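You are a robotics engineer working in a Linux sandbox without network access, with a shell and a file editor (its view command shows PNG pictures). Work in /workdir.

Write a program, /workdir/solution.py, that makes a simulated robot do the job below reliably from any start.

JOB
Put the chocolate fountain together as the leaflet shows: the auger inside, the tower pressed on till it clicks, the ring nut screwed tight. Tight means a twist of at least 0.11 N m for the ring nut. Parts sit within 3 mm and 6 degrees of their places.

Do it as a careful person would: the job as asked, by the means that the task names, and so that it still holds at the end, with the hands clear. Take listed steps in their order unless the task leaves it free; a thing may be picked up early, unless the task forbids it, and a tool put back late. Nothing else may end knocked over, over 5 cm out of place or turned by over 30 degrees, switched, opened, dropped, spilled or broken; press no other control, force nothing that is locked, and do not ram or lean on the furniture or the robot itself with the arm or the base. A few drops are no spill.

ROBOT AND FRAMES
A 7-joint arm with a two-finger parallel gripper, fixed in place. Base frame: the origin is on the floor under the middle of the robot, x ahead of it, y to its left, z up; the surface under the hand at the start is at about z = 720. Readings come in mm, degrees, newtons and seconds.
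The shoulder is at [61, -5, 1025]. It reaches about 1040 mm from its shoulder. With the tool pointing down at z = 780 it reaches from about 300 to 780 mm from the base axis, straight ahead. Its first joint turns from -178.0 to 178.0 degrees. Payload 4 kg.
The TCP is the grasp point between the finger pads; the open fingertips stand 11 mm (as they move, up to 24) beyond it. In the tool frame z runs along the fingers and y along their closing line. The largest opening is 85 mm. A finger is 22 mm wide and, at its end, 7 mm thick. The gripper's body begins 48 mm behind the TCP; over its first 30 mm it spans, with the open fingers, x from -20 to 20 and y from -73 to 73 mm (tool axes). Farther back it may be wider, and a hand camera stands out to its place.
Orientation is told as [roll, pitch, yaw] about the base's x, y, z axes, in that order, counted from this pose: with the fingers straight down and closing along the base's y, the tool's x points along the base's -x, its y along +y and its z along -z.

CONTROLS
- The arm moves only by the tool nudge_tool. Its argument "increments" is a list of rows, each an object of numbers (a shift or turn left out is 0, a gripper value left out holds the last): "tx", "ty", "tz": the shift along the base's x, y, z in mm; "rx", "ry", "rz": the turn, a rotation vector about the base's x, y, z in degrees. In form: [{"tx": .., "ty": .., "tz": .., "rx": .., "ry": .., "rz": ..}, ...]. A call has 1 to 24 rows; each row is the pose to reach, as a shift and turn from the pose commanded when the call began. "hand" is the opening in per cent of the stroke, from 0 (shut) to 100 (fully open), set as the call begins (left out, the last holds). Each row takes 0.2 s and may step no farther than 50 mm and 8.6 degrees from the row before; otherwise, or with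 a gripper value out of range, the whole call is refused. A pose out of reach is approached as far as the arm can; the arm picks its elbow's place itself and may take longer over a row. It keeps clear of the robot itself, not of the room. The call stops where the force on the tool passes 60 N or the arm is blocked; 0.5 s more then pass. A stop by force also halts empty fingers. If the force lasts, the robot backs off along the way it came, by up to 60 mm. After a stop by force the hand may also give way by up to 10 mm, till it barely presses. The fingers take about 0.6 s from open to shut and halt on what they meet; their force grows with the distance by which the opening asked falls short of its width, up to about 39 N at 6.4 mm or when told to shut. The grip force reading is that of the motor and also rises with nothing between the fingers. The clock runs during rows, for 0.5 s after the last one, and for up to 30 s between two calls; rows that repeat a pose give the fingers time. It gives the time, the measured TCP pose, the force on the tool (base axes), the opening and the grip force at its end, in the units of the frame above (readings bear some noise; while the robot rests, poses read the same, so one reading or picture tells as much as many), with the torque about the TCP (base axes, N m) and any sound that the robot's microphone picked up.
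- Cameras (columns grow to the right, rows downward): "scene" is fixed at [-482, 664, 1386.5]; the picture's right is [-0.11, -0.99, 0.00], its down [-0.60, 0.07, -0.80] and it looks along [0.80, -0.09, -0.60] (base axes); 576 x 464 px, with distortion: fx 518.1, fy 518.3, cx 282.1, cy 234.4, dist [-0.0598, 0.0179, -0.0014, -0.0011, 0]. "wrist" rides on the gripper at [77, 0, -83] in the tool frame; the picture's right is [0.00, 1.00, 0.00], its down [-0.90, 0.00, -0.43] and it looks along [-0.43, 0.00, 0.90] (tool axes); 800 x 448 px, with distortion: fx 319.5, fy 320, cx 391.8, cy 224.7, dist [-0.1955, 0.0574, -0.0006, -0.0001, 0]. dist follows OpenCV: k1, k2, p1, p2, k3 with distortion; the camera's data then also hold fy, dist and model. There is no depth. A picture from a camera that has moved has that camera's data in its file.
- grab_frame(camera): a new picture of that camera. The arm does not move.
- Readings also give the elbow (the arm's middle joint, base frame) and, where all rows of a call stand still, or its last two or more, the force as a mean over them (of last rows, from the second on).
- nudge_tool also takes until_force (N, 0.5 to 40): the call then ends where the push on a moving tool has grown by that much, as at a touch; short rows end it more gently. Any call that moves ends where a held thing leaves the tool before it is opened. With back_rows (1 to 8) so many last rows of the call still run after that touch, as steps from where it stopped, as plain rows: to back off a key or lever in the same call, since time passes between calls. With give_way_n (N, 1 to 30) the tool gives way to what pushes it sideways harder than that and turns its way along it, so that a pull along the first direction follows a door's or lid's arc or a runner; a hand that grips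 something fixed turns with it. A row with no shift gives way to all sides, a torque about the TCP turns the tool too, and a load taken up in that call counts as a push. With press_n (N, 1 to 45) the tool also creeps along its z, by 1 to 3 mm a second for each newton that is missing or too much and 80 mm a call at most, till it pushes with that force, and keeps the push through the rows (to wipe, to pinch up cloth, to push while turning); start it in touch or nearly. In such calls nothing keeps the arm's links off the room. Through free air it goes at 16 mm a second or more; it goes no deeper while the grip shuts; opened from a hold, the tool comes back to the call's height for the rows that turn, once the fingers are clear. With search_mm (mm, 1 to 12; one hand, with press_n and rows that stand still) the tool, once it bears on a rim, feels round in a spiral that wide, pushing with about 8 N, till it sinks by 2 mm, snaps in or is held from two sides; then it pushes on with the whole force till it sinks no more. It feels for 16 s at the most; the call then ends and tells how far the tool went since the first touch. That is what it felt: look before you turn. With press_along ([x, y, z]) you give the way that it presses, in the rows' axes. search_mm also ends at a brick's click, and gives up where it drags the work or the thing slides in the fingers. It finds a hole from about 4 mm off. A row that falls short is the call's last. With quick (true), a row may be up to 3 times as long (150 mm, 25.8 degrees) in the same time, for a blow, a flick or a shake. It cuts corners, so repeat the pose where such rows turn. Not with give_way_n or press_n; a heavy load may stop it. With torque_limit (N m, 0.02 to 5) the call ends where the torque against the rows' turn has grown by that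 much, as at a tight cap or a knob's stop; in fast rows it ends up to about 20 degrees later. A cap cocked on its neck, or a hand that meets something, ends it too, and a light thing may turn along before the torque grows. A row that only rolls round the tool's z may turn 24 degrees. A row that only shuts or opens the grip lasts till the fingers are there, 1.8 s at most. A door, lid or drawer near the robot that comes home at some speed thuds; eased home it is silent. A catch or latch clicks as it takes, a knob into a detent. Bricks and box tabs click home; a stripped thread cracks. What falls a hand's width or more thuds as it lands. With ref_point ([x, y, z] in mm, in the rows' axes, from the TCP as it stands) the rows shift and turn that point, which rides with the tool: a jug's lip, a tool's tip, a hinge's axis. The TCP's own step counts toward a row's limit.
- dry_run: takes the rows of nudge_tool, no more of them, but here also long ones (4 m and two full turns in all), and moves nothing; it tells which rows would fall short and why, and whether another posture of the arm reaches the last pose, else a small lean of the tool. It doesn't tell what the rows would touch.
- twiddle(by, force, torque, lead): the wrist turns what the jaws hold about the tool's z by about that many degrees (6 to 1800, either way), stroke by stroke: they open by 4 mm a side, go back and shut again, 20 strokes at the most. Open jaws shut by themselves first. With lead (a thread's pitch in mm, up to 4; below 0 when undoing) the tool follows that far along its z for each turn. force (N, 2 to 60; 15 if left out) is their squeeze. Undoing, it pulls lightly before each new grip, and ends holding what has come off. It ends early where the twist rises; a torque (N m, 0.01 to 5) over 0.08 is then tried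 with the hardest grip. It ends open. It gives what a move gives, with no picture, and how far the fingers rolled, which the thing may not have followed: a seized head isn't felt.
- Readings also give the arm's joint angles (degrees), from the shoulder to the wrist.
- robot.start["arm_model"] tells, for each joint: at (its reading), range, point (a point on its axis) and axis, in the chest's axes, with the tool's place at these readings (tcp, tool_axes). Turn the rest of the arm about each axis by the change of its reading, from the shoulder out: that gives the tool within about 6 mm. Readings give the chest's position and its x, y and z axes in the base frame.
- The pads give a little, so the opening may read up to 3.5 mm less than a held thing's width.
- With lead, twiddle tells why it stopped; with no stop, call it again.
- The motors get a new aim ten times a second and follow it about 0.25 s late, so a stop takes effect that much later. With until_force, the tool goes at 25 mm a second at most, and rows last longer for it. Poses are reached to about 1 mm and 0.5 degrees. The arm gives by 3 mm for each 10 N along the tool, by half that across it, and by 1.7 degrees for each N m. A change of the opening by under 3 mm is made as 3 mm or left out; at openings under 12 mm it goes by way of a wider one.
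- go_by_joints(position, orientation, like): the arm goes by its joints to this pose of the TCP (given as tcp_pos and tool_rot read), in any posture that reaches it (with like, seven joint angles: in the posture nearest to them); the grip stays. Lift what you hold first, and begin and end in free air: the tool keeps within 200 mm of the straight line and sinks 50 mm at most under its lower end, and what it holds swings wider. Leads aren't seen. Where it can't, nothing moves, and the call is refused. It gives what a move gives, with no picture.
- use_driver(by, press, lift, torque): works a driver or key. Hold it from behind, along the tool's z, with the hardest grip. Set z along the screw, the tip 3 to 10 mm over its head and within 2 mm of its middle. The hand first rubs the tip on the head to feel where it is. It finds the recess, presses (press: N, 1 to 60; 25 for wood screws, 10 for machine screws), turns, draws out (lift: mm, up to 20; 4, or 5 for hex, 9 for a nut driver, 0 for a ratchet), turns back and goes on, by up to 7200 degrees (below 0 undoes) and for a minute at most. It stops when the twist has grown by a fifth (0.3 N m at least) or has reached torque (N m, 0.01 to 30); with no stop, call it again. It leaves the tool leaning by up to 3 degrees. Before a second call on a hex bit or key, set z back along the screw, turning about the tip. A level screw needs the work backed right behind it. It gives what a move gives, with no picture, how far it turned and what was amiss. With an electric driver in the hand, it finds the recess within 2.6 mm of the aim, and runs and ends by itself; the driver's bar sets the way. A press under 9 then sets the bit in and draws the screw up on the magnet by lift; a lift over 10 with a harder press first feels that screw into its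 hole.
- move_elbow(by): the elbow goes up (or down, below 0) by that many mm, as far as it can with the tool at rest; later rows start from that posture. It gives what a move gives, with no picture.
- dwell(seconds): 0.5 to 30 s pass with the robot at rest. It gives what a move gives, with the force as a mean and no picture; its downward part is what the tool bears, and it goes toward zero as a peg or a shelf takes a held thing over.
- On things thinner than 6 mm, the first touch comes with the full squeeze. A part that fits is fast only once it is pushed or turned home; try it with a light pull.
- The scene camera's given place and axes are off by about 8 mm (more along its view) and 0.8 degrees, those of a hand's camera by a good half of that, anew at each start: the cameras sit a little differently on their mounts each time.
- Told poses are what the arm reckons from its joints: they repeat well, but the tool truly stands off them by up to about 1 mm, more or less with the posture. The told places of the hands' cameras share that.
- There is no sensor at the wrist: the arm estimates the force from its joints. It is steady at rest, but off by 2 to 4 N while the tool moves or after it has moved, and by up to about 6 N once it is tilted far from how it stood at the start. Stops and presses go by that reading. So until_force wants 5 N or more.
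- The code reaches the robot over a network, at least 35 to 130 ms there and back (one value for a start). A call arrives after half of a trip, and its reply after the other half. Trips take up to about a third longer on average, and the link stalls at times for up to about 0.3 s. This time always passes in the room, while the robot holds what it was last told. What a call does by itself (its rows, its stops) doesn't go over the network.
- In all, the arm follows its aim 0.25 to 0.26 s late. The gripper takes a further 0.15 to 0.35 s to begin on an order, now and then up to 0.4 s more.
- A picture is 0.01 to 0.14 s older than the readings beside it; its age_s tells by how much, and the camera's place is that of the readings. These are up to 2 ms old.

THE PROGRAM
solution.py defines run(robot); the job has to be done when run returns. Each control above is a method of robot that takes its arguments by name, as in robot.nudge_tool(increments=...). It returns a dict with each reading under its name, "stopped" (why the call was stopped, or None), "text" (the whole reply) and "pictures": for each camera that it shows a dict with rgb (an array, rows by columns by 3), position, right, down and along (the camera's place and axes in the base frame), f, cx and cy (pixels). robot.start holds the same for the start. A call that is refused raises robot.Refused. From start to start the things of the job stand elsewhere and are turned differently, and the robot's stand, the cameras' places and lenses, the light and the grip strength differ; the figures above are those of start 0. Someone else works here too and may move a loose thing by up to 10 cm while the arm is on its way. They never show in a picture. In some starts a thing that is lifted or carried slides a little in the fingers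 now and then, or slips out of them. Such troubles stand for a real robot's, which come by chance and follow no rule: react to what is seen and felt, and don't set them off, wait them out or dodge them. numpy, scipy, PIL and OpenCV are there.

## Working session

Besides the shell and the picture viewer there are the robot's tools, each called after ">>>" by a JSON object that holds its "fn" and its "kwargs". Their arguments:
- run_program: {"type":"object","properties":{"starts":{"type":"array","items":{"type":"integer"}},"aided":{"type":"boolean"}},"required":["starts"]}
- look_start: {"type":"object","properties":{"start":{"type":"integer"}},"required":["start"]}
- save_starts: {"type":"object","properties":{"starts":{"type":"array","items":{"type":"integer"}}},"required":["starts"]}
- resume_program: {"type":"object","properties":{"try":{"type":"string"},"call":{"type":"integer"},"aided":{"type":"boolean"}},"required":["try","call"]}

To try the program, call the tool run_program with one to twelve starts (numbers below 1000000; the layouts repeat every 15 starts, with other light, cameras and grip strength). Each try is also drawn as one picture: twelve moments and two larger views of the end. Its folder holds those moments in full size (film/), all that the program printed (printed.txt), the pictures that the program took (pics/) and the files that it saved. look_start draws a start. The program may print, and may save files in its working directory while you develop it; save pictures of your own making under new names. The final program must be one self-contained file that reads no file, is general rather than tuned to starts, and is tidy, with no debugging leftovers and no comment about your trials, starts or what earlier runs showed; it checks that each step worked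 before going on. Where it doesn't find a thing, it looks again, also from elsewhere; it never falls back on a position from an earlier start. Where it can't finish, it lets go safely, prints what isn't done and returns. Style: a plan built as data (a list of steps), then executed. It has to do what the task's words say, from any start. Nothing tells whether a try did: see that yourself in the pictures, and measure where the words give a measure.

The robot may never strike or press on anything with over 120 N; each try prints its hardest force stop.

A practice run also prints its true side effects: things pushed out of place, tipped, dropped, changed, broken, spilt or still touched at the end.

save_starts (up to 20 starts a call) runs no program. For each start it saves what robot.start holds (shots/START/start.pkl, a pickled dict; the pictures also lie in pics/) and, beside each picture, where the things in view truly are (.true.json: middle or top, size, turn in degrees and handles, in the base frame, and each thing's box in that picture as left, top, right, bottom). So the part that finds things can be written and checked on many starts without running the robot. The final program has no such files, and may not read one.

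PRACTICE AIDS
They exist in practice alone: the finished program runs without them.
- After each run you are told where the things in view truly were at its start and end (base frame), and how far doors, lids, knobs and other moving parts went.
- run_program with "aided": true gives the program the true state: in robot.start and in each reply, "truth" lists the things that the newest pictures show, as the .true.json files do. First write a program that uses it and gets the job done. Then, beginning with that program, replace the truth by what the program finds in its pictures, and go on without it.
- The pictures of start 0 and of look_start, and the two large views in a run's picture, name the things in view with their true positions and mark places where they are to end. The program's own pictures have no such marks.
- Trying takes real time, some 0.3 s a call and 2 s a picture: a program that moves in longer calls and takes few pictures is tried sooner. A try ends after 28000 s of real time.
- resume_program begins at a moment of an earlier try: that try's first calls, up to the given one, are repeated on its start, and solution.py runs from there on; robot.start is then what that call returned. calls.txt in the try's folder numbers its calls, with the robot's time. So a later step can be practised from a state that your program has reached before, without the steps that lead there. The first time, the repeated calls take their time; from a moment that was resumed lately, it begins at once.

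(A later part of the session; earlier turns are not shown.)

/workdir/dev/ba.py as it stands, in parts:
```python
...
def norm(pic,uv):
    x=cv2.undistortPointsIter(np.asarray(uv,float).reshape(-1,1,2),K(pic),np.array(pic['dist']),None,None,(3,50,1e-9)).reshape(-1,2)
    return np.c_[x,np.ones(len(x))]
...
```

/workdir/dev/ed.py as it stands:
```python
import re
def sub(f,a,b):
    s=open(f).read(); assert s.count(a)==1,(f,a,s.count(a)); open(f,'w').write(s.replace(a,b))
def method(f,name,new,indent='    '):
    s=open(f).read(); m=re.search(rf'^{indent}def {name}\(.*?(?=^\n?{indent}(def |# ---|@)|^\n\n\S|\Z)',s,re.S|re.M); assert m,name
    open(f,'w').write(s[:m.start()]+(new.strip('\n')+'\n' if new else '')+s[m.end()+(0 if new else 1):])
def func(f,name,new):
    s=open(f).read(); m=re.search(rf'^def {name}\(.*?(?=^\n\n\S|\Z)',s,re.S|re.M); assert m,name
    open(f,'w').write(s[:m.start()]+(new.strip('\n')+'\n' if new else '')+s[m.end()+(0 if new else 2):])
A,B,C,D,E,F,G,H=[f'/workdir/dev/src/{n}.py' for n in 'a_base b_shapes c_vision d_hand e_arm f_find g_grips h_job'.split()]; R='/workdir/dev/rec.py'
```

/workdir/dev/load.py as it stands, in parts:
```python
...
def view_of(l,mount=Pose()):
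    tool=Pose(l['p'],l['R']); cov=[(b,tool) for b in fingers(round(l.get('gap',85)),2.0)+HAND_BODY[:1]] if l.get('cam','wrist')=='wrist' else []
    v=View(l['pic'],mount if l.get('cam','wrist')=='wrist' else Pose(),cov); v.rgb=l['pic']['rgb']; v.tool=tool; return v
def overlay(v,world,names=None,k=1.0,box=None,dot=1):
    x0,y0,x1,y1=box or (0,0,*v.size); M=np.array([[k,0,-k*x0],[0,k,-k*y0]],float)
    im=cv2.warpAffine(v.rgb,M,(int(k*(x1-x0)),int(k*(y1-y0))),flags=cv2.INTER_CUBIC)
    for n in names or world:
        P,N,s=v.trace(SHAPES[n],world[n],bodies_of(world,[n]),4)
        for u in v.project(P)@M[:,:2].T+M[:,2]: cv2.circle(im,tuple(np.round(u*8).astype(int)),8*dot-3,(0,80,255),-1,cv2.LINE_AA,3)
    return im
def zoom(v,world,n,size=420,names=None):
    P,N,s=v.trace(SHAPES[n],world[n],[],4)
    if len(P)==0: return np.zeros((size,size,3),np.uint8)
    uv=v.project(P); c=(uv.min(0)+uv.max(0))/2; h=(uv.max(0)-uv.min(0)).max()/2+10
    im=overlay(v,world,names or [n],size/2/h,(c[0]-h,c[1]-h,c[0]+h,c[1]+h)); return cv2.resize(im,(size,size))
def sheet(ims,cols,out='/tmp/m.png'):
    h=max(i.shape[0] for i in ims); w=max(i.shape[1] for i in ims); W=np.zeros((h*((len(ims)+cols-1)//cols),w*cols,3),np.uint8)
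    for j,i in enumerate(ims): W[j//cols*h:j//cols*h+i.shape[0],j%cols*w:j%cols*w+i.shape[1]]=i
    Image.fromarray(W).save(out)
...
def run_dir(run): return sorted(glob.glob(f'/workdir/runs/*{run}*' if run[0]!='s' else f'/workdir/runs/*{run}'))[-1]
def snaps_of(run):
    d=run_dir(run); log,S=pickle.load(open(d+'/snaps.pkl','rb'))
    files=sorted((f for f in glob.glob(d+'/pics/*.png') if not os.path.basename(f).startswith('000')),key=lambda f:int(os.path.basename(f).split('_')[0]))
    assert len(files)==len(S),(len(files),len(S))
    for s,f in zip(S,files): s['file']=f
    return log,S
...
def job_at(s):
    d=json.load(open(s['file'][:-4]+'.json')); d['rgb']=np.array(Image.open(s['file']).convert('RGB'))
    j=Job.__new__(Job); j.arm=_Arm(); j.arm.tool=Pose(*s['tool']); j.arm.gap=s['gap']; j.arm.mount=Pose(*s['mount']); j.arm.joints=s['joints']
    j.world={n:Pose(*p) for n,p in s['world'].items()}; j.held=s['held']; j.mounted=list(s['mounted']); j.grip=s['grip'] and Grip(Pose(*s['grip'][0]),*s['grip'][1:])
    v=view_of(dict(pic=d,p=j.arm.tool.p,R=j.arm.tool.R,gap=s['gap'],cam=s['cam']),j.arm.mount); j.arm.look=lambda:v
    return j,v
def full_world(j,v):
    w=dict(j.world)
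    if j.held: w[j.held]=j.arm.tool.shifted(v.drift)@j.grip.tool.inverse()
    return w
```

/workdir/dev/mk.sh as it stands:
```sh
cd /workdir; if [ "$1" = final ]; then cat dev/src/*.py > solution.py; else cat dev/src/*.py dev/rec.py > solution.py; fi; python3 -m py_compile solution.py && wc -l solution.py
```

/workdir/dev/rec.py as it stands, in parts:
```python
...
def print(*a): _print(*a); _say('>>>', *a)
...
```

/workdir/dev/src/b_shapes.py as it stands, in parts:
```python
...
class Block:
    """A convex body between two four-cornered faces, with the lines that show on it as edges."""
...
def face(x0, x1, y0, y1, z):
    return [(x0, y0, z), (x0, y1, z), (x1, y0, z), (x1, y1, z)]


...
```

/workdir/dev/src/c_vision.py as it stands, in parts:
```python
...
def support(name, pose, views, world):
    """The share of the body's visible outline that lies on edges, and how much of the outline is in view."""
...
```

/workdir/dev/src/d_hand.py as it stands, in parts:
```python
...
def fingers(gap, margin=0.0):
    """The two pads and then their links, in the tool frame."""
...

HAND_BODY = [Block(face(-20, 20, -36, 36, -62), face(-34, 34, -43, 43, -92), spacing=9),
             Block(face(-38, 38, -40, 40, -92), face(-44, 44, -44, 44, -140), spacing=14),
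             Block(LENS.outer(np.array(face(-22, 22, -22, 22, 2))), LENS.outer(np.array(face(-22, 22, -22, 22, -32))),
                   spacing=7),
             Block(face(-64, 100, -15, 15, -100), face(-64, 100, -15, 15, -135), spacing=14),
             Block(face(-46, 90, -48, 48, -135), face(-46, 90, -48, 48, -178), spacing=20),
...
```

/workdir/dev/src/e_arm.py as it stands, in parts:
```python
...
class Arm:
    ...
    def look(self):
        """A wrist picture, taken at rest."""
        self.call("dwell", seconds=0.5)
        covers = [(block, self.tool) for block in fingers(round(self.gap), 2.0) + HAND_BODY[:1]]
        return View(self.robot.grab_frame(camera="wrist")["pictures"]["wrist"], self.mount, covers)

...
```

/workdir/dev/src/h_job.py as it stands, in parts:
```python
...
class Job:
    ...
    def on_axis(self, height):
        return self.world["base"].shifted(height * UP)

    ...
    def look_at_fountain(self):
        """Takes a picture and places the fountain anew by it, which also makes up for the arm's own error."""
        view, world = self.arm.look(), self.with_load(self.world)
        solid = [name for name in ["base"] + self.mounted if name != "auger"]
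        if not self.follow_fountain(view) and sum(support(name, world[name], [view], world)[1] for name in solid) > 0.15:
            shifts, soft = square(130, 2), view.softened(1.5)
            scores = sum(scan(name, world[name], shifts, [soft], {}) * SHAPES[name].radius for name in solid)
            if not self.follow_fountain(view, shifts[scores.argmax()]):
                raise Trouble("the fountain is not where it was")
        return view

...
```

```bash
cd /workdir; export OMP_NUM_THREADS=1 OPENBLAS_NUM_THREADS=1; cat > /tmp/t.py <<'EOF'
exec(open('/workdir/dev/load.py').read())
ims=[]
log,S=snaps_of('042_start47'); j,v=job_at(S[23]); w=full_world(j,v)
print({n:np.round(support(n,w[n],[v],w),2) for n in ['base']+j.mounted+[j.held]})
ims.append(overlay(v,w,['base','bowl','auger','tower']))
log,S=snaps_of('042_start48'); k=[i for i,s in enumerate(S) if s['held']=='tower' and s['tool'][0][2]>900][0]; j,v=job_at(S[k]); w=full_world(j,v)
print(k,{n:np.round(support(n,w[n],[v],w),2) for n in ['base']+j.mounted+[j.held]})
ims.append(overlay(v,w,['base','bowl','auger','tower']))
log,S=snaps_of('042_start45'); j,v=job_at(S[31]); ims.append(v.rgb); print(S[31]['truth'].get('large tier'))
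log,S=snaps_of('042_start51'); j,v=job_at(S[27]); ims.append(v.rgb)
for k in range(26,36): print(k,S[k]['truth'].get('tower',{}).get('centre'),S[k]['truth'].get('tower',{}).get('tilt'))
sheet(ims,2)
EOF
python3 /tmp/t.py
```

```text
{'base': array([0.01, 0.16]), 'bowl': array([0., 0.]), 'auger': array([0.03, 0.57]), 'tower': array([0.22, 0.88])}
27 {'base': array([0.08, 0.17]), 'bowl': array([0., 0.]), 'auger': array([0.1 , 0.57]), 'tower': array([0.23, 0.92])}
{'name': 'large tier', 'centre': [266.0, 586.0, 826.0], 'size': [132.0, 132.0, 27.0], 'yaw': 118.0, 'tilt': 127, 'foot_top_z': [752.0, 900.0]}
26 [607.0, 214.0, 776.0] 94
27 [691.0, -128.0, 742.0] 94
28 [691.0, -128.0, 742.0] 94
29 [691.0, -128.0, 742.0] 94
30 [691.0, -128.0, 742.0] 94
31 [691.0, -128.0, 742.0] 94
32 [691.0, -128.0, 742.0] 94
33 [691.0, -128.0, 742.0] 94
34 [691.0, -128.0, 742.0] 94
35 [691.0, -128.0, 742.0] 94
```

View /tmp/m.png

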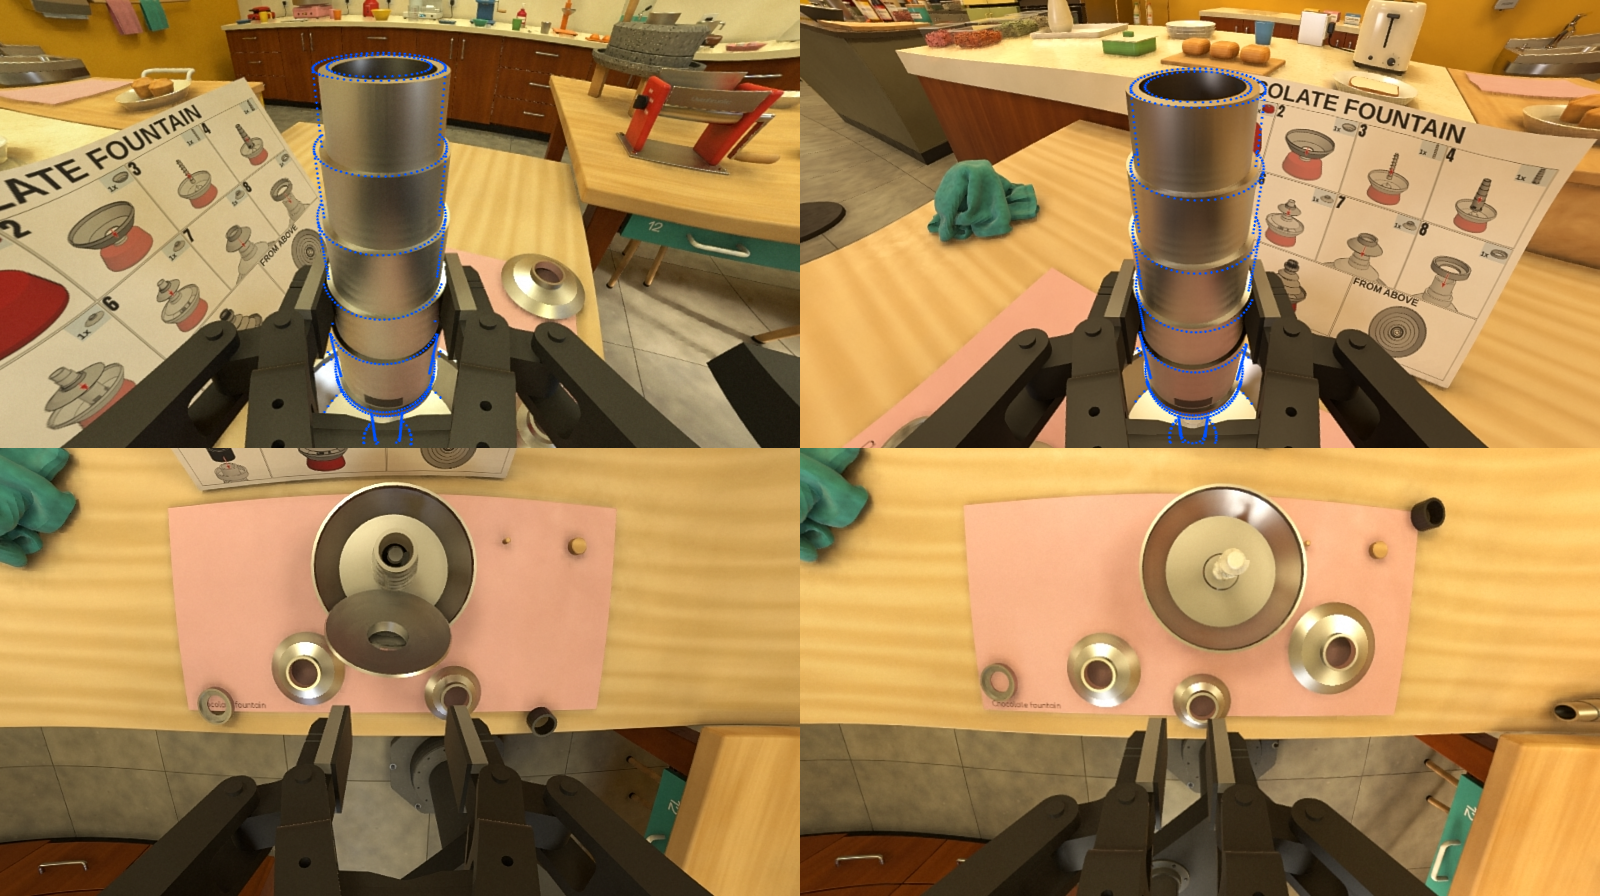

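```bash
cd /workdir; python3 dev/calls.py 042_start45 174-184 | cut -c1-230; echo; python3 dev/calls.py 042_start51 130-138 | cut -c1-230; cat dev/calls.py; cat > /tmp/t.py <<'EOF'
import pickle,glob
for d in sorted(glob.glob('/workdir/runs/*/snaps.pkl')):
    log,S=pickle.load(open(d,'rb'))
    for i,(n,kw,r) in enumerate(log):
        if isinstance(r,dict) and 'left the tool' in (r.get('stopped') or ''):
            s=[s for s in S if s['i']<=i]
            prev=[x[2] for x in log[:i] if isinstance(x[2],dict) and 'finger_gap' in x[2]][-1]
            if prev['grip_force']>10: print(d.split('/')[3],i,n,r['time'],r['tcp_pos'],r['tool_rot'],prev['finger_gap'],prev['grip_force'],r['finger_gap'],r.get('heard'))
EOF
python3 /tmp/t.py
```

```text
174 nudge (1, [0.5, 0.4, 0.6])  [430.1, 387.9, 766.4] F [-0.6, 1.4, -1.2] 67.7 0.1  
175 nudge (4, [0, 0, 0]) {'hand': 0.0} [430.3, 387.8, 766.2] F [-0.3, 0.7, -2.1] 49.2 40.0  
176 nudge (6, [0.0, 0.0, 35.0])  [429.9, 388.1, 801.8] F [-0.1, 0.4, -2.3] 49.2 39.6  
179 go_by   [429.0, 386.5, 841.0] F [0.3, 1.6, -1.3] 49.2 39.1  
180 go_by   [405.5, 423.9, 844.7] F [-2.5, 1.5, -1.2] 49.2 38.8  
181 go_by   [396.8, 516.5, 937.7] F [0.4, 1.3, 0.2] 49.2 38.6  
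182 go_by   [299.5, 609.0, 1112.3] F [-1.2, -1.3, -0.3] 27.4 2.9  the held thing left the tool; the commanded p
183 nudge (4, [0, 0, 0]) {'hand': 46.4} [299.6, 609.0, 1112.2] F [-1.2, -1.2, -0.1] 39.2 0.0  
184 go_by   [257.7, 570.1, 1059.3] F [0.2, -0.3, 0.0] 39.2 0.1  


130 nudge (1, [-0.7, -0.2, -0.3])  [611.6, 216.9, 751.7] F [-0.7, -1.0, -0.1] 64.4 0.0  
131 nudge (4, [0, 0, 0]) {'hand': 0.0} [611.6, 217.1, 751.9] F [-0.7, -1.2, -0.3] 42.8 30.7  
132 nudge (6, [0.0, 0.0, 35.0])  [611.1, 217.2, 786.7] F [-1.3, -1.0, -1.0] 42.8 30.7  
135 go_by   [611.4, 214.9, 867.7] F [-2.3, -1.9, -2.4] 42.8 31.0  
136 go_by   [515.0, 290.4, 853.3] F [-0.9, -0.8, 0.8] 4.3 2.7  the held thing left the tool; the commanded p
137 nudge (4, [0, 0, 0]) {'hand': 19.2} [517.2, 287.7, 853.2] F [-0.2, -1.9, 1.2] 15.8 0.1  
138 go_by   [402.5, 388.0, 962.5] F [-1.5, -1.6, -0.2] 15.8 0.1  

import sys,pickle,glob,numpy as np
log,S=pickle.load(open(sorted(glob.glob(f'/workdir/runs/*{sys.argv[1]}*'))[-1]+'/snaps.pkl','rb'))
for a in sys.argv[2:]:
  lo,hi=map(int,a.split('-'))
  for i in range(lo,hi+1):
    n,kw,r=log[i]
    if n in('grab_frame','dwell') or isinstance(r,str): continue
    k={a:(round(b,1) if isinstance(b,float) else b) for a,b in kw.items() if a not in('increments','like','position','orientation','press_along')}
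    inc=kw.get('increments'); inc=inc and (len(inc),[round(inc[-1].get(c,0),1) for c in('tx','ty','tz')])
    print(i,n[:5],inc or '',k or '',r['tcp_pos'],'F',r['ft_force'],r['finger_gap'],r['grip_force'],r.get('heard') or '',(r['stopped'] or '').replace('the force on the tool changed by as much as was asked', 'TOUCH')[:45])
  print()
015_start16 384 nudge_tool 601.6 [439.4, 477.0, 784.8] [0.0, 10.1, -135.1] 55.1 26.4 31.4 None
015_start16 505 nudge_tool 795.4 [625.0, 219.0, 935.5] [-0.3, -0.3, -118.8] 68.0 12.4 54.8 None
027_start34 321 go_by_joints 535.4 [534.3, 473.6, 810.0] [1.4, 2.3, -100.4] 56.2 34.9 22.0 None
027_start34 588 nudge_tool 933.7 [676.8, 168.3, 958.8] [0.1, -0.1, -119.6] 46.8 19.6 45.4 pop
031_start35 42 nudge_tool 619.0 [575.5, 170.4, 945.5] [0.4, 0.0, -116.3] 0.0 14.1 0.0 None
031_start35 43 nudge_tool 619.8 [575.5, 171.1, 952.4] [0.4, 0.0, -116.3] 0.0 12.5 2.0 None
031_start35 73 nudge_tool 662.3 [574.7, 172.5, 958.4] [-0.1, 0.0, -116.8] 0.0 24.8 0.0 None
031_start35 103 nudge_tool 705.2 [574.8, 172.6, 958.5] [0.0, 0.1, -116.5] 0.0 25.5 2.0 None
031_start35 138 nudge_tool 753.3 [574.9, 172.6, 960.0] [0.0, -0.1, -116.6] 0.0 25.2 2.0 None
031_start35 168 nudge_tool 795.4 [575.7, 172.1, 959.4] [-0.1, 0.1, -116.6] 0.0 24.9 2.0 None
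031_start35 198 nudge_tool 838.1 [574.7, 173.5, 954.8] [0.3, -0.1, -116.2] 0.0 15.0 2.0 pop
032_start35 58 nudge_tool 642.8 [575.1, 172.0, 895.2] [0.0, -0.3, -116.4] 64.7 19.4 72.0 None
032_start35 139 nudge_tool 761.1 [576.4, 172.6, 902.9] [0.5, 0.6, -116.7] 64.7 20.1 59.1 None
032_start35 140 nudge_tool 762.6 [576.3, 171.6, 902.7] [0.1, 0.4, -116.7] 59.1 16.7 62.8 None
032_start35 376 nudge_tool 1113.7 [577.6, 174.1, 900.4] [0.4, 0.3, -116.4] 64.4 18.5 64.4 None
042_start45 182 go_by_joints 315.4 [299.5, 609.0, 1112.3] [-0.4, 50.0, 164.6] 49.2 38.6 27.4 None
042_start51 136 go_by_joints 223.4 [515.0, 290.4, 853.3] [-0.2, 0.6, 76.5] 42.8 31.0 4.3 None
```

```bash
cd /workdir; cat dev/src/b_shapes.py; sed -n 1,94p dev/src/c_vision.py
```

```text
# ---------------------------------------------------------------- the kit

TABLE_Z, BOARD_Z = 720.0, 726.0


class Round:
    """A body of revolution: its half section, the rims and walls that show as edges, and the ledges.

    A ledge is a rim that shows only from above. A bulge is a smooth corner of the section, given with its
    two neighbours; it shows only as a silhouette.
    """

    CELL, BORDER = 0.5, 30

    def __init__(self, section, rims, walls=(), ledges=(), bulges=()):
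        self.section = np.array(section, float)
        self.rims, self.walls, self.ledges, self.bulges = rims, walls, ledges, bulges
        self.radius, self.height = self.section.max(0)
        self.middle = np.array([0, 0, self.height / 2])
        self.reach = float(np.hypot(self.radius, self.height / 2))
        size = np.array([self.height + 2 * self.BORDER, self.radius + self.BORDER]) / self.CELL
        solid = np.zeros(size.astype(int) + 1, np.uint8)
        corners = np.round((self.section + [0, self.BORDER]) / self.CELL * 16).astype(np.int32)
        cv2.fillPoly(solid, [corners], 1, shift=4)
        outside = cv2.distanceTransform(1 - solid, cv2.DIST_L2, 5)
        inside = cv2.distanceTransform(solid, cv2.DIST_L2, 5)
        self.field = (outside - np.maximum(inside - 1, 0)) * self.CELL
        self.skin = self._skin()

    def _skin(self):
        points = []
        for a, b in zip(self.section, np.roll(self.section, -1, 0)):
            count = int(np.linalg.norm(b - a) / 9) + 1
            for r, z in a + (b - a) * (np.arange(count) / count)[:, None]:
                points.append(r * self._around(int(r * 0.3) + 10) + z * UP)
        return np.vstack(points)

    @staticmethod
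    def _around(count):
        angles = (np.arange(count) + 0.5) * 2 * np.pi / count
        return np.c_[np.cos(angles), np.sin(angles), np.zeros(count)]

    def distance(self, points):
        """Signed distance from the surface, for points in the part's own frame."""
        r, z = np.hypot(points[..., 0], points[..., 1]), points[..., 2]
        near_r = np.minimum(r, self.radius + self.BORDER - 1)
        near_z = np.clip(z, -self.BORDER, self.height + self.BORDER - 1)
        rows, columns = (near_z + self.BORDER) / self.CELL + 0.5, near_r / self.CELL + 0.5
        return self.field[rows.astype(int), columns.astype(int)] + np.hypot(r - near_r, z - near_z)

    def edges(self, eye, spacing):
        """Points on the rims and on the walls' outlines as seen from eye, with their tangents."""
        points, tangents = [], []
        for r, z in self.rims + [(r, z) for r, z in self.ledges if eye[2] - z > 0.35 * np.hypot(eye[0], eye[1])]:
            around = self._around(int(np.clip(2 * np.pi * r / spacing, 14, 240 / spacing)))
            points.append(r * around + z * UP)
            tangents.append(np.cross(UP, around))
        for (r0, z0), (r, z), (r1, z1) in self.bulges:
            around = self._around(int(240 / spacing))
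            out, up = around @ eye - r, eye[2] - z
            around = around[(out * (z - z0) > up * (r - r0)) != (out * (z1 - z) > up * (r1 - r))]
            points.append(r * around + z * UP)
            tangents.append(np.cross(UP, around))
        for r0, z0, r1, z1 in self.walls:
            cosine = (r0 + (r1 - r0) * (eye[2] - z0) / (z1 - z0)) / (np.hypot(eye[0], eye[1]) + 1e-6)
            count = int(abs(z1 - z0) / spacing) + 1
            for side in (-1, 1) if abs(cosine) < 0.97 else ():
                out = spin(bearing(eye) + side * np.degrees(np.arccos(cosine)))[:, 0]
                a, b = r0 * out + z0 * UP, r1 * out + z1 * UP
                points.append(a + (b - a) * ((np.arange(count) + 0.5) / count)[:, None])
                tangents.append(np.tile(unit(b - a), (count, 1)))
        return np.vstack(points), np.vstack(tangents)

    def hides(self, points, eye):
        """Which of the points this body hides from eye."""
        rays = unit(eye - points)
        nearest = ((self.middle - points) * rays).sum(1)
        crossing = np.linalg.norm(points + nearest[:, None] * rays - self.middle, axis=1) < self.reach
        hidden = np.zeros(len(points), bool)
        if crossing.any():
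            depths = np.maximum(nearest[crossing, None] + steps_within(self.reach, 1.6), 1.0)
            along = points[crossing, None] + depths[..., None] * rays[crossing, None]
            hidden[crossing] = self.distance(along).min(1) < -0.3
        return hidden


class Block:
    """A convex body between two four-cornered faces, with the lines that show on it as edges."""

    def __init__(self, near, far, lines=(), spacing=5.0):
        self.corners = np.array([near, far], float).reshape(2, 2, 2, 3)
        flat = self.corners.reshape(-1, 3)
        self.planes = np.unique(ConvexHull(flat).equations.round(5), axis=0)
        self.lines = np.array(lines, float)
        self.middle = flat.mean(0)
        self.reach = float(np.linalg.norm(flat - self.middle, axis=1).max())
        lengths = [np.linalg.norm(np.diff(self.corners, axis=k), axis=-1).max() for k in range(3)]
        shares = grid(*[np.linspace(0, 1, int(length / spacing) + 2) for length in lengths])
        shares = shares[(shares % 1 == 0).any(1)]
        self.skin = np.einsum("ni,nj,nk,ijkd->nd", *[np.c_[1 - share, share] for share in shares.T], self.corners)

    def distance(self, points):
        return (points @ self.planes[:, :3].T + self.planes[:, 3]).max(-1)

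    def edges(self, eye, spacing):
        points, tangents = [], []
        for a, b in self.lines:
            count = int(np.linalg.norm(b - a) / (3 * spacing)) + 1
            points.append(a + (b - a) * ((np.arange(count) + 0.5) / count)[:, None])
            tangents.append(np.tile(unit(b - a), (count, 1)))
        return np.vstack(points), np.vstack(tangents)

    def hides(self, points, eye):
        here = points @ self.planes[:, :3].T + self.planes[:, 3] + 0.3
        there = eye @ self.planes[:, :3].T + self.planes[:, 3] + 0.3
        crossing = here / np.where(here == there, -1e-9, here - there)
        enters = np.where(there < here, crossing, 0).max(1)
        leaves = np.where(there < here, 1, crossing).min(1)
        return np.maximum(enters, 0) < np.minimum(leaves, 1)


def face(x0, x1, y0, y1, z):
    return [(x0, y0, z), (x0, y1, z), (x1, y0, z), (x1, y1, z)]


def border(corners):
    return [(corners[i], corners[j]) for i, j in ((0, 1), (1, 3), (3, 2), (2, 0))]


def leaflet_shape():
    """A card that leans back on its stand. The origin is under the middle of its front edge."""
    def on_card(across, up):
        return up * np.sin(np.radians(30)), across, up * np.cos(np.radians(30))

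    back, _, top = on_card(0, 305)
    card = [on_card(across, up) for up in (0, 305) for across in (-210, 210)]
    return Block(face(0, 193, -210, 210, 0), face(back, back + 3, -210, 210, top), border(card), 30)


def tier_shape(radius, bore):
    collar, bend = bore + 3.75, 0.75 * radius
    section = [(bore, 13), (bore + 2, 11), (bend - 2, 8), (radius - 3, 0), (radius, 0), (radius, 2), (bend, 11),
               (collar, 17), (collar, 27), (bore, 27)]
    return Round(section, [(bore, 27), (collar, 27), (bend, 11), (radius, 2), (bore + 0.2, 13)])


BOARD_TOP = face(-150, 150, -320, 320, 0)
HOUSING = [(64, 0), (69.9, 6), (70.6, 10), (64, 44), (62.8, 49), (60.6, 52), (20.3, 52)]
TOWER_STEPS = [(25.5, 0, 6), (23.3, 6, 52), (21.3, 52, 78), (19.3, 78, 104), (17.3, 104, 126), (15.2, 126, 146)]

SHAPES = {
    "base": Round([(0, 0)] + HOUSING + [(20.3, 59.5), (19.5, 60), (3.5, 60), (3.5, 74), (0, 74)], [(20.5, 59.5)],
                  [HOUSING[2] + HOUSING[3]], bulges=[HOUSING[i - 1:i + 2] for i in (1, 3, 4, 5)]),
    "bowl": Round([(21.3, 0), (64, 0), (88, 26.5), (88, 38), (85, 38), (85, 28), (63.2, 3), (21.3, 3)],
                  [(88, 38), (84.8, 38), (84.8, 28.2), (63.2, 3), (21, 3)]),
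    "auger": Round([(4, 0), (10.5, 0), (10.5, 122), (0, 122), (0, 15), (4, 15)],
                   [(6.2, 122), (10.5, 17), (10.5, 0)], [(10.6, 0, 10.6, 108)]),
    "tower": Round([(12, 8), (20.5, 6), (22, 0)] + [(r, z) for r, *ends in TOWER_STEPS for z in ends] + [(12, 146)],
                   [(25.5, 0), (15.2, 146), (12, 146)], [(r, z0, r, z1) for r, z0, z1 in TOWER_STEPS],
                   [(r, z) for r, _, z in TOWER_STEPS[:-1]]),
    "large tier": tier_shape(66, 21.75),
    "medium tier": tier_shape(53, 19.75),
    "small tier": tier_shape(41, 17.75),
    "crown": Round([(16, 0), (27, 0), (28.5, 4), (28.5, 10), (25.5, 10), (24.5, 3), (16, 3)],
                   [(16, 3), (25.5, 10), (28.5, 10)]),
    "ring nut": Round([(16, 0), (20, 0), (20, 22), (16, 22)], [(20, 22), (16, 22), (20, 0), (16, 0)],
                      [(20, 0, 20, 22)]),
    "peg": Round([(0, 0), (10, 0), (10, 14), (0, 14)], [(10, 14)]),
    "pin": Round([(0, 0), (3, 0), (3, 12), (0, 12)], [(3, 12)]),
    "board": Block(face(-150, 150, -320, 320, -6), BOARD_TOP, border(BOARD_TOP), 100),
    "leaflet": leaflet_shape(),
}


# ---------------------------------------------------------------- pictures

def sample(image, pixels):
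    """The image's values at these pixels; zero outside of it."""
    flat = pixels.reshape(-1, 2).astype(np.float32)
    padded = np.pad(flat, ((0, 1024 - len(flat) % 1024), (0, 0))).reshape(-1, 1024, 2)
    values = cv2.remap(image, padded, None, cv2.INTER_LINEAR)
    return values.reshape((-1,) + image.shape[2:])[:len(flat)].reshape(pixels.shape[:-1] + image.shape[2:])


def doubled(normals):
    """A direction without its sign, as the vector of twice its angle."""
    return np.stack([normals[..., 0] ** 2 - normals[..., 1] ** 2, 2 * normals[..., 0] * normals[..., 1]], -1)


class View:
    """A picture, its camera, and the colours and edges in it. Covers are the parts of the hand in view."""

    def __init__(self, picture, mount=Pose(), covers=()):
        axes = np.array([picture["right"], picture["down"], picture["along"]]).T
        self.told = Pose(picture["position"], Rotation.from_matrix(axes).as_matrix())
        self.covers = list(covers)
        self.place(mount, np.zeros(3))
        self.focal, self.centre = (float(picture["f"]), float(picture["fy"])), (float(picture["cx"]), float(picture["cy"]))
        self.distortion = [float(value) for value in picture["dist"]]
        self.size = np.array(picture["rgb"].shape[1::-1])
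        red, green, blue = np.moveaxis(np.log(picture["rgb"].astype(np.float32) + 20), 2, 0)
        light = 0.35 * red + 0.5 * green + 0.15 * blue
        self.pinkness = cv2.GaussianBlur(red + blue - 2 * green, None, 1.0)
        self.green = cv2.GaussianBlur(green - red, None, 2.0) > 0.25
        self.edges = self._edges(np.dstack([light, 2.5 * (red - green), 0.8 * (green - blue)]))
        strength = np.linalg.norm(self.edges, axis=2, keepdims=True)
        self.faint = float(max(3.5 * np.percentile(strength, 35), 0.025))
        self.outline = cv2.resize(self.edges * strength / (strength ** 2 + self.faint ** 2), tuple(self.size),
                                  interpolation=cv2.INTER_AREA)

    def place(self, mount, drift):
        """Corrects the camera's told pose by how it sits on its mount, and by the arm's error at this posture."""
        self.mount, self.drift, self.camera = mount, drift, (self.told @ mount).shifted(drift)

    @staticmethod
    def _edges(channels):
        """At twice the resolution: each edge's doubled normal, as long as the edge is strong."""
        large = cv2.GaussianBlur(cv2.resize(channels, None, fx=2, fy=2, interpolation=cv2.INTER_CUBIC), None, 1.0)
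        large[..., 1:] = cv2.GaussianBlur(large[..., 1:], None, 1.2)
        slopes = np.stack([cv2.Scharr(large, -1, *order, scale=1 / 16) for order in ((1, 0), (0, 1))], -1)
        tensor = doubled(slopes).sum(2)
        return tensor / np.sqrt(np.linalg.norm(tensor, axis=2, keepdims=True) + 1e-9)

    def project(self, points, shifts=None):
        """The pixels of these points; with shifts, one set of them for each shift."""
        local = np.moveaxis(self.camera.inner(points), -1, 0)
        if shifts is not None:
            local = np.float32(local)[:, None] + np.float32(shifts @ self.camera.R).T[..., None]
        x, y = local[:2] / np.maximum(local[2], 1.0)
        k1, k2, p1, p2, k3 = self.distortion
        rr = np.minimum(x * x + y * y, 3.5)
        scale = 1 + rr * (k1 + rr * (k2 + rr * k3)) + 2 * (p1 * y + p2 * x)
        return np.stack([self.centre[0] + self.focal[0] * (x * scale + p2 * rr),
                         self.centre[1] + self.focal[1] * (y * scale + p1 * rr)], -1)

    def wiped(self, bodies):
        """A copy of the view for a rough search: its outline is softer, and blank where no part can be.

        That is on the hand, on these bodies and on anything green.
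        """
        blank = self.green.astype(np.uint8)
        for shape, pose in bodies + self.covers:
            points = pose.outer(shape.skin)
            points = points[self.camera.inner(points)[:, 2] > 10]
            if len(points):
                cv2.fillConvexPoly(blank, cv2.convexHull(self.project(points).round().astype(np.int32)), 1)
        view = self.softened(0.9, cv2.dilate(blank, np.ones((7, 7)))[..., None] == 0)
        view.covers = []
        return view

    def softened(self, blur, kept=True):
        view = copy(self)
        view.outline = cv2.GaussianBlur(self.outline * kept, None, blur)
        return view

    def sees(self, points, bodies=()):
        """Which of the points are in the picture, and hidden neither by the hand nor by the bodies."""
        pixels = self.project(points)
        seen = (pixels > 3).all(1) & (pixels < self.size - 4).all(1) & (self.camera.inner(points)[:, 2] > 20)
        for shape, pose in list(bodies) + self.covers:
            if seen.any():
                seen[seen] = ~shape.hides(pose.inner(points[seen]), pose.inner(self.camera.p))
        return seen

    def trace(self, shape, pose, bodies, pixels_apart):
        """The visible points of a body's edges, their normals in the picture, and their share of its outline."""
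```

```bash
cd /workdir; cat > /tmp/p.py <<'EOF'
exec(open('/workdir/dev/ed.py').read())
sub(E,"fingers(round(self.gap), 2.0) + HAND_BODY[:1]]","fingers(round(self.gap), 2.0) + [PALM]]")
sub(D,"HAND_BODY = [","PALM = Block(face(-21, 21, -36, 36, -47), face(-34, 34, -43, 43, -92))\nHAND_BODY = [")
sub(H,"for name in solid) > 0.15:","for name in solid) > 0.25:")
sub('/workdir/dev/load.py',"+HAND_BODY[:1]]","+[PALM]]")
EOF
python3 /tmp/p.py && sh dev/mk.sh; export OMP_NUM_THREADS=1 OPENBLAS_NUM_THREADS=1; cat > /tmp/t.py <<'EOF'
exec(open('/workdir/dev/load.py').read())
for run in sorted(glob.glob('/workdir/runs/027_*')+glob.glob('/workdir/runs/042_*')):
    log,S=snaps_of(run.split('/')[-1]); out=[]
    for k,s in enumerate(S):
        if s['held']=='tower' and s['tool'][0][2]>830 and np.hypot(*(s['tool'][0]-s['world']['base'][0])[:2])<30:
            j,v=job_at(s); w=full_world(j,v); out.append((k,round(s['tool'][0][2]),[tuple(np.round(support(n,w[n],[v],w),2).tolist()) for n in j.mounted[:2]+['base']]))
    print(run[-11:],*out[:5:2],sep='\n  ')
EOF
python3 /tmp/t.py
```

```text
1635 solution.py
027_start30
  (23, 997, [(0.0, 0.0), (0.0, 0.0), (0.0, 0.0)])
  (25, 916, [(0.0, 0.0), (0.0, 0.0), (0.0, 0.0)])
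027_start32
  (25, 995, [(0.0, 0.0), (0.0, 0.0), (0.0, 0.0)])
  (27, 995, [(0.0, 0.0), (0.0, 0.0), (0.0, 0.0)])
  (29, 996, [(0.0, 0.0), (0.0, 0.0), (0.0, 0.0)])
027_start33
027_start34
  (28, 997, [(0.0, 0.0), (0.0, 0.0), (0.0, 0.0)])
  (30, 916, [(0.0, 0.0), (0.0, 0.0), (0.0, 0.0)])
027_start35
  (24, 996, [(0.0, 0.0), (0.0, 0.0), (0.0, 0.0)])
  (26, 917, [(0.0, 0.0), (0.0, 0.0), (0.0, 0.0)])
027_start36
  (23, 994, [(0.0, 0.0), (0.0, 0.0), (0.0, 0.0)])
  (25, 994, [(0.0, 0.0), (0.0, 0.0), (0.0, 0.0)])
  (27, 994, [(0.0, 0.0), (0.0, 0.0), (0.0, 0.0)])
042_start45
  (23, 996, [(0.0, 0.0), (0.0, 0.0), (0.0, 0.0)])
  (25, 916, [(0.0, 0.0), (0.0, 0.0), (0.0, 0.0)])
042_start47
  (23, 995, [(0.0, 0.0), (0.0, 0.0), (0.0, 0.0)])
  (25, 995, [(0.0, 0.0), (0.0, 0.0), (0.0, 0.0)])
  (27, 995, [(0.0, 0.0), (0.0, 0.0), (0.0, 0.0)])
042_start48
  (27, 995, [(0.0, 0.0), (0.0, 0.0), (0.0, 0.0)])
  (29, 994, [(0.0, 0.0), (0.0, 0.0), (0.0, 0.0)])
  (31, 994, [(0.0, 0.0), (0.0, 0.0), (0.0, 0.0)])
042_start51
```

```bash
cd /workdir; cat > dev/moves.py <<'EOF'
import pickle,glob,sys,numpy as np
for d in sorted(glob.glob(f'/workdir/runs/{sys.argv[1]}*/snaps.pkl')):
    log,S=pickle.load(open(d,'rb')); last={}; held=set()
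    for k,s in enumerate(S):
        held.add(s['held'])
        for n,t in s['truth'].items():
            c=np.array(t['centre'])
            if n in last and (n not in held) and np.linalg.norm(c-last[n][0])>8 and n!='leaflet':
                print(d.split('/')[3],n,'moved',(c-last[n][0]).round(),'pics',last[n][1],k,'time',log[S[last[n][1]]['i']-1][2].get('time'),log[s['i']-1][2].get('time'),'held',s['held'],len(s['mounted']))
            last[n]=(c,k)
EOF
python3 dev/moves.py 0 | head -30
```

```text
042_start51 base moved [ 24. -24.   0.] pics 10 11 time 103.2 107.7 held bowl 0
```

>>> {"fn": "run_program", "kwargs": {"starts": [48,47,49,50,52,53], "aided": true}}

```text
start 48: the program ran to its end; ended at 250 s after 131 calls; force stops 0; side effects: none; picture: runs/043_start48/film.png
truly, at the start (base frame, mm): crown middle [-5.0, 730.0, 731.0], turned -94.0 degrees; fountain bowl middle [142.0, 813.0, 745.0], turned -45.0 degrees; auger middle [424.0, 594.0, 787.0], turned -45.0 degrees; large tier middle [445.0, 405.0, 739.0], turned -161.0 degrees; medium tier middle [110.0, 661.0, 739.0], turned -45.0 degrees; small tier middle [269.0, 452.0, 739.0], turned 110.0 degrees; fountain tower middle [507.0, 563.0, 748.0], turned -55.0 degrees; ring nut middle [385.0, 529.0, 737.0], turned 75.0 degrees; chocolate fountain kit board middle [255.0, 636.0, 730.0], turned -45.0 degrees; fountain base middle [287.0, 668.0, 763.0], turned -45.0 degrees
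truly, at the end (base frame, mm): crown middle [-5.0, 730.0, 731.0], turned -94.0 degrees; fountain bowl middle [287.0, 668.0, 797.0], turned -11.0 degrees; auger middle [287.0, 668.0, 847.0], turned -31.0 degrees; large tier middle [445.0, 405.0, 739.0], turned -161.0 degrees; medium tier middle [110.0, 661.0, 739.0], turned -45.0 degrees; small tier middle [269.0, 452.0, 739.0], turned 110.0 degrees; fountain tower middle [128.0, 809.0, 748.0], turned -49.0 degrees; ring nut middle [385.0, 529.0, 737.0], turned 75.0 degrees; fountain base middle [287.0, 668.0, 763.0], turned -45.0 degrees; chocolate fountain kit board middle [255.0, 636.0, 730.0], turned -45.0 degrees
press the tower on over the auger: there is no room for the tower
press the tower on over the auger: there is no room for the tower
press the tower on over the auger: there is no room for the tower
press the tower on over the auger: there is no room for the tower
press the tower on over the auger: there is no room for the tower
press the tower on over the auger: there is no room for the tower
press the tower on over the auger: there is no room for the tower
Not done: press the tower on over the auger; make sure that the tower has clicked; slide the large tier down the tower; slide the medium tier down the tower; slide the small tier down the tower; put the crown on; make sure that the tower is still clicked; set the ring nut on its thread; screw the ring nut tight; check the fountain with the hand clear.

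start 47: the program ran to its end; ended at 842 s after 483 calls; force stops 0; side effects: none; picture: runs/043_start47/film.png
truly, at the start (base frame, mm): crown middle [426.0, 480.0, 725.0], turned 155.0 degrees; fountain bowl middle [575.0, 325.0, 745.0], turned -90.0 degrees; auger middle [620.0, -30.0, 787.0], turned -91.0 degrees; large tier middle [429.0, -167.0, 739.0], turned 44.0 degrees; medium tier middle [445.0, 240.0, 739.0], turned -90.0 degrees; small tier middle [426.0, 47.0, 739.0], turned -173.0 degrees; fountain tower middle [590.0, -77.0, 748.0], turned 95.0 degrees; ring nut middle [688.0, -244.0, 731.0], turned -43.0 degrees; fountain base middle [575.0, 120.0, 763.0], turned -90.0 degrees; chocolate fountain kit board middle [530.0, 120.0, 730.0], turned -90.0 degrees
truly, at the end (base frame, mm): crown middle [576.0, 120.0, 912.0], turned 33.0 degrees; fountain bowl middle [575.0, 120.0, 797.0], turned -130.0 degrees; auger middle [575.0, 120.0, 847.0], turned -81.0 degrees; large tier middle [576.0, 120.0, 834.0], turned -148.0 degrees; medium tier middle [575.0, 119.0, 860.0], turned -62.0 degrees; small tier middle [576.0, 119.0, 886.0], turned -125.0 degrees; fountain tower middle [575.0, 120.0, 854.0], turned 115.0 degrees; ring nut middle [575.0, 120.0, 921.0], turned -140.0 degrees; fountain base middle [575.0, 120.0, 763.0], turned -90.0 degrees; chocolate fountain kit board middle [530.0, 120.0, 730.0], turned -90.0 degrees
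screw the ring nut tight: the tower has come loose
The fountain is put together.

start 49: the program ran to its end; ended at 570 s after 275 calls; force stops 0; side effects: none; picture: runs/043_start49/film.png
truly, at the start (base frame, mm): crown middle [496.0, 509.0, 729.0], turned 110.0 degrees; fountain bowl middle [675.0, 375.0, 745.0], turned -90.0 degrees; auger middle [720.0, 20.0, 787.0], turned -89.0 degrees; large tier middle [526.0, -158.0, 738.0], turned -73.0 degrees; medium tier middle [545.0, 290.0, 739.0], turned -90.0 degrees; small tier middle [497.0, 129.0, 739.0], turned -67.0 degrees; fountain tower middle [768.0, 10.0, 747.0], turned 112.0 degrees; ring nut middle [735.0, -126.0, 737.0], turned 90.0 degrees; fountain base middle [675.0, 170.0, 763.0], turned -90.0 degrees; chocolate fountain kit board middle [630.0, 170.0, 730.0], turned -90.0 degrees
truly, at the end (base frame, mm): crown middle [496.0, 509.0, 729.0], turned 110.0 degrees; fountain bowl middle [675.0, 170.0, 797.0], turned -123.0 degrees; auger middle [675.0, 170.0, 847.0], turned -70.0 degrees; large tier middle [526.0, -158.0, 738.0], turned -73.0 degrees; medium tier middle [545.0, 290.0, 739.0], turned -90.0 degrees; small tier middle [497.0, 129.0, 739.0], turned -67.0 degrees; fountain tower middle [768.0, 10.0, 747.0], turned 112.0 degrees; ring nut middle [735.0, -126.0, 737.0], turned 90.0 degrees; fountain base middle [675.0, 170.0, 763.0], turned -90.0 degrees; chocolate fountain kit board middle [630.0, 170.0, 730.0], turned -90.0 degrees; chocolate fountain leaflet middle [940.0, 170.0, 853.0], turned -90.0 degrees
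stand the auger on the shaft: the auger is not on the fountain
stand the auger on the shaft: the auger is not to be seen
stand the auger on the shaft: the auger is not to be seen
stand the auger on the shaft: the auger is not to be seen
stand the auger on the shaft: the auger is not to be seen
stand the auger on the shaft: the auger is not to be seen
stand the auger on the shaft: the auger is not to be seen
Not done: stand the auger on the shaft; press the tower on over the auger; make sure that the tower has clicked; slide the large tier down the tower; slide the medium tier down the tower; slide the small tier down the tower; put the crown on; make sure that the tower is still clicked; set the ring nut on its thread; screw the ring nut tight; check the fountain with the hand clear.

start 50: the program ran to its end; ended at 812 s after 346 calls; force stops 0; side effects: none; picture: runs/043_start50/film.png
truly, at the start (base frame, mm): crown middle [436.0, 473.0, 731.0], turned -171.0 degrees; fountain bowl middle [621.0, 379.0, 745.0], turned -13.0 degrees; auger middle [620.0, 20.0, 787.0], turned -90.0 degrees; large tier middle [408.0, -83.0, 739.0], turned -85.0 degrees; medium tier middle [445.0, 290.0, 739.0], turned -90.0 degrees; small tier middle [436.0, 97.0, 739.0], turned -21.0 degrees; fountain tower middle [556.0, -118.0, 748.0], turned 9.0 degrees; ring nut middle [590.0, -30.0, 737.0], turned 169.0 degrees; fountain base middle [575.0, 170.0, 763.0], turned -90.0 degrees; chocolate fountain kit board middle [530.0, 170.0, 730.0], turned -90.0 degrees; chocolate fountain leaflet middle [871.0, 163.0, 853.0], turned -95.0 degrees
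truly, at the end (base frame, mm): crown middle [436.0, 473.0, 731.0], turned -171.0 degrees; fountain bowl middle [575.0, 170.0, 797.0], turned -56.0 degrees; auger middle [575.0, 170.0, 847.0], turned -70.0 degrees; large tier middle [408.0, -83.0, 739.0], turned -85.0 degrees; medium tier middle [445.0, 290.0, 739.0], turned -90.0 degrees; small tier middle [436.0, 97.0, 739.0], turned -21.0 degrees; fountain tower middle [556.0, -118.0, 748.0], turned 9.0 degrees; ring nut middle [590.0, -30.0, 737.0], turned 169.0 degrees; fountain base middle [575.0, 170.0, 763.0], turned -90.0 degrees; chocolate fountain kit board middle [530.0, 170.0, 730.0], turned -90.0 degrees
stand the auger on the shaft: the auger is not on the fountain
stand the auger on the shaft: the auger is not to be seen
stand the auger on the shaft: the auger is not to be seen
stand the auger on the shaft: the auger is not to be seen
stand the auger on the shaft: the auger is not to be seen
stand the auger on the shaft: the auger is not to be seen
stand the auger on the shaft: the auger is not to be seen
Not done: stand the auger on the shaft; press the tower on over the auger; make sure that the tower has clicked; slide the large tier down the tower; slide the medium tier down the tower; slide the small tier down the tower; put the crown on; make sure that the tower is still clicked; set the ring nut on its thread; screw the ring nut tight; check the fountain with the hand clear.

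start 52: the program ran to its end; ended at 1199 s after 697 calls; force stops 0; side effects: none; picture: runs/043_start52/film.png
truly, at the start (base frame, mm): crown middle [59.0, 618.0, 729.0], turned 78.0 degrees; fountain bowl middle [283.0, 672.0, 745.0], turned -45.0 degrees; auger middle [566.0, 452.0, 787.0], turned -45.0 degrees; large tier middle [554.0, 283.0, 739.0], turned -133.0 degrees; medium tier middle [251.0, 520.0, 739.0], turned -45.0 degrees; small tier middle [391.0, 353.0, 739.0], turned -35.0 degrees; fountain tower middle [656.0, 504.0, 742.0], turned 47.0 degrees; ring nut middle [313.0, 405.0, 737.0], turned -53.0 degrees; chocolate fountain kit board middle [396.0, 495.0, 730.0], turned -45.0 degrees; fountain base middle [428.0, 527.0, 763.0], turned -45.0 degrees
truly, at the end (base frame, mm): crown middle [428.0, 527.0, 912.0], turned -99.0 degrees; fountain bowl middle [428.0, 527.0, 797.0], turned -69.0 degrees; auger middle [428.0, 527.0, 847.0], turned -30.0 degrees; large tier middle [428.0, 527.0, 834.0], turned 126.0 degrees; medium tier middle [428.0, 527.0, 860.0], turned -134.0 degrees; small tier middle [428.0, 527.0, 886.0], turned 60.0 degrees; fountain tower middle [428.0, 527.0, 854.0], turned -98.0 degrees; ring nut middle [428.0, 527.0, 921.0], turned -124.0 degrees; fountain base middle [428.0, 527.0, 763.0], turned -45.0 degrees; chocolate fountain kit board middle [396.0, 495.0, 730.0], turned -45.0 degrees
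slide the medium tier down the tower: the medium tier does not go down
screw the ring nut tight: the tower has come loose
The fountain is put together.

start 53: the program ran to its end; ended at 956 s after 555 calls; force stops 0; side effects: none; picture: runs/043_start53/film.png
truly, at the start (base frame, mm): crown middle [372.0, 481.0, 729.0], turned -162.0 degrees; fountain bowl middle [616.0, 360.0, 745.0], turned -174.0 degrees; auger middle [620.0, 20.0, 787.0], turned -90.0 degrees; large tier middle [463.0, -101.0, 739.0], turned -177.0 degrees; medium tier middle [445.0, 290.0, 739.0], turned -90.0 degrees; small tier middle [402.0, 127.0, 739.0], turned 48.0 degrees; fountain tower middle [596.0, -62.0, 747.0], turned -56.0 degrees; ring nut middle [691.0, 12.0, 735.0], turned 159.0 degrees; fountain base middle [575.0, 170.0, 763.0], turned -90.0 degrees; chocolate fountain kit board middle [530.0, 170.0, 730.0], turned -90.0 degrees
truly, at the end (base frame, mm): crown middle [575.0, 169.0, 912.0], turned -4.0 degrees; fountain bowl middle [576.0, 170.0, 797.0], turned 136.0 degrees; auger middle [575.0, 170.0, 847.0], turned -70.0 degrees; large tier middle [575.0, 170.0, 834.0], turned -178.0 degrees; medium tier middle [575.0, 170.0, 860.0], turned -20.0 degrees; small tier middle [575.0, 169.0, 886.0], turned 116.0 degrees; fountain tower middle [575.0, 170.0, 854.0], turned 87.0 degrees; ring nut middle [575.0, 170.0, 921.0], turned 81.0 degrees; fountain base middle [575.0, 170.0, 763.0], turned -90.0 degrees; chocolate fountain kit board middle [530.0, 170.0, 730.0], turned -90.0 degrees
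screw the ring nut tight: the tower has come loose
The fountain is put together.
```

```bash
cd /workdir; export OMP_NUM_THREADS=1 OPENBLAS_NUM_THREADS=1; grep -h "SEAT auger" runs/04[23]*/log.txt runs/027*/log.txt | cut -c1-150; cat > /tmp/t.py <<'EOF'
exec(open('/workdir/dev/load.py').read())
import re
ims=[]
for run in ('043_start49','043_start50','043_start47'):
    log,S=snaps_of(run); k=int(re.search(r'p(\d+) \d+s\]\s+SEAT auger',open(run_dir(run)+'/log.txt').read()).group(1))
    for kk in (k-2,k-1,k,k+1):
        j,v=job_at(S[kk]); w=full_world(j,v)
        if kk>=k: w['auger']=j.on_axis(60)
        print(run,kk,np.round(support('auger',w['auger'],[v],w),2))
        ims.append(zoom(v,w,'auger',380))
sheet(ims,4)
EOF
python3 /tmp/t.py
```

```text
[99 p19 179s]   SEAT auger ('[ 0.3 -0.5  0. ] 0.7deg', '0.76') ERR [-0.2  1.2  0.5] tilt 1/0 ERR [-0.8  1.   0.5] tilt 0/0
[98 p19 174s]   SEAT auger ('[-4.5 -2.   0.4] 6.9deg', '0.54') ERR [ 2.4 -0.7  0.7] tilt 7/0 ERR [-0.1 -0.9  0.7] tilt 0/0
[101 p19 183s]   SEAT auger ('[ 0.4 -0.5  0. ] 0.4deg', '0.73') ERR [0.2 2.3 0.7] tilt 0/0 ERR [-0.3  2.4  0.7] tilt 0/0
[117 p23 192s]   SEAT auger ('[-0.6 -0.3  0. ] 0.4deg', '0.57') ERR [2.2 1.1 0.5] tilt 0/0 ERR [2.5 1.2 0.5] tilt 0/0
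[93 p19 172s]   SEAT auger ('[-0.3  0.2  0. ] 0.4deg', '0.53') ERR [-0.2 -1.4  0.8] tilt 0/0 ERR [-0.3 -1.5  0.8] tilt 0/0
[95 p19 178s]   SEAT auger ('[-0.3  0.2  0. ] 0.3deg', '0.72') ERR [0.5 2.4 0.5] tilt 0/0 ERR [0.7 2.  0.5] tilt 0/0
[99 p19 176s]   SEAT auger None  ERR [-0.4  0.7  0.7] tilt 0/0
[164 p38 376s]   SEAT auger None  ERR [-0.2  0.2  0.5] tilt 0/0
[85 p19 166s]   SEAT auger ('[-0.1  0.   0. ] 0.5deg', '0.47') ERR [-0.4  0.   0.8] tilt 0/0 ERR [-0.8 -0.2  0.8] tilt 0/0
[122 p23 208s]   SEAT auger ('[-0.7 -0.4  0. ] 0.2deg', '0.64') ERR [-0.5 -0.   0.5] tilt 0/0 ERR [0.3 0.5 0.5] tilt 0/0
[99 p19 178s]   SEAT auger ('[ 0.5 -0.3  0. ] 0.4deg', '0.72') ERR [-0.5  0.4  0.6] tilt 0/0 ERR [-1.1  0.2  0.6] tilt 0/0
[116 p21 210s]   SEAT auger ('[-0.1 -0.1  0. ] 0.4deg', '0.59') ERR [0.8 1.  0.6] tilt 0/0 ERR [1.  1.5 0.6] tilt 0/0
[95 p19 180s]   SEAT auger ('[ 0.5 -4.7  0.5] 7.6deg', '0.79') ERR [1.7 5.5 0.7] tilt 8/0 ERR [0.2 2.2 0.7] tilt 0/0
[93 p19 174s]   SEAT auger ('[0.5 0.7 0. ] 0.4deg', '0.61') ERR [ 1.3 -0.8  0.5] tilt 0/0 ERR [ 0.6 -1.1  0.5] tilt 0/0
[106 p20 184s]   SEAT auger ('[-0.3  0.1  0. ] 0.1deg', '0.71') ERR [0.9 2.1 0.8] tilt 0/0 ERR [1.3 2.  0.8] tilt 0/0
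[90 p19 169s]   SEAT auger ('[0.8 1.2 0. ] 0.8deg', '0.45') ERR [1.6 1.2 0.3] tilt 1/0 ERR [0.9 1.8 0.3] tilt 0/0
043_start49 17 [0.37 0.93]
043_start49 18 [0.37 0.94]
043_start49 19 [0.34 1.  ]
043_start49 20 [0.31 1.  ]
043_start50 36 [0.33 0.89]
043_start50 37 [0.37 0.87]
043_start50 38 [0.33 1.  ]
043_start50 39 [0.41 1.  ]
043_start47 17 [0.38 0.89]
043_start47 18 [0.41 0.89]
043_start47 19 [0.49 1.  ]
043_start47 20 [0.41 1.  ]
```

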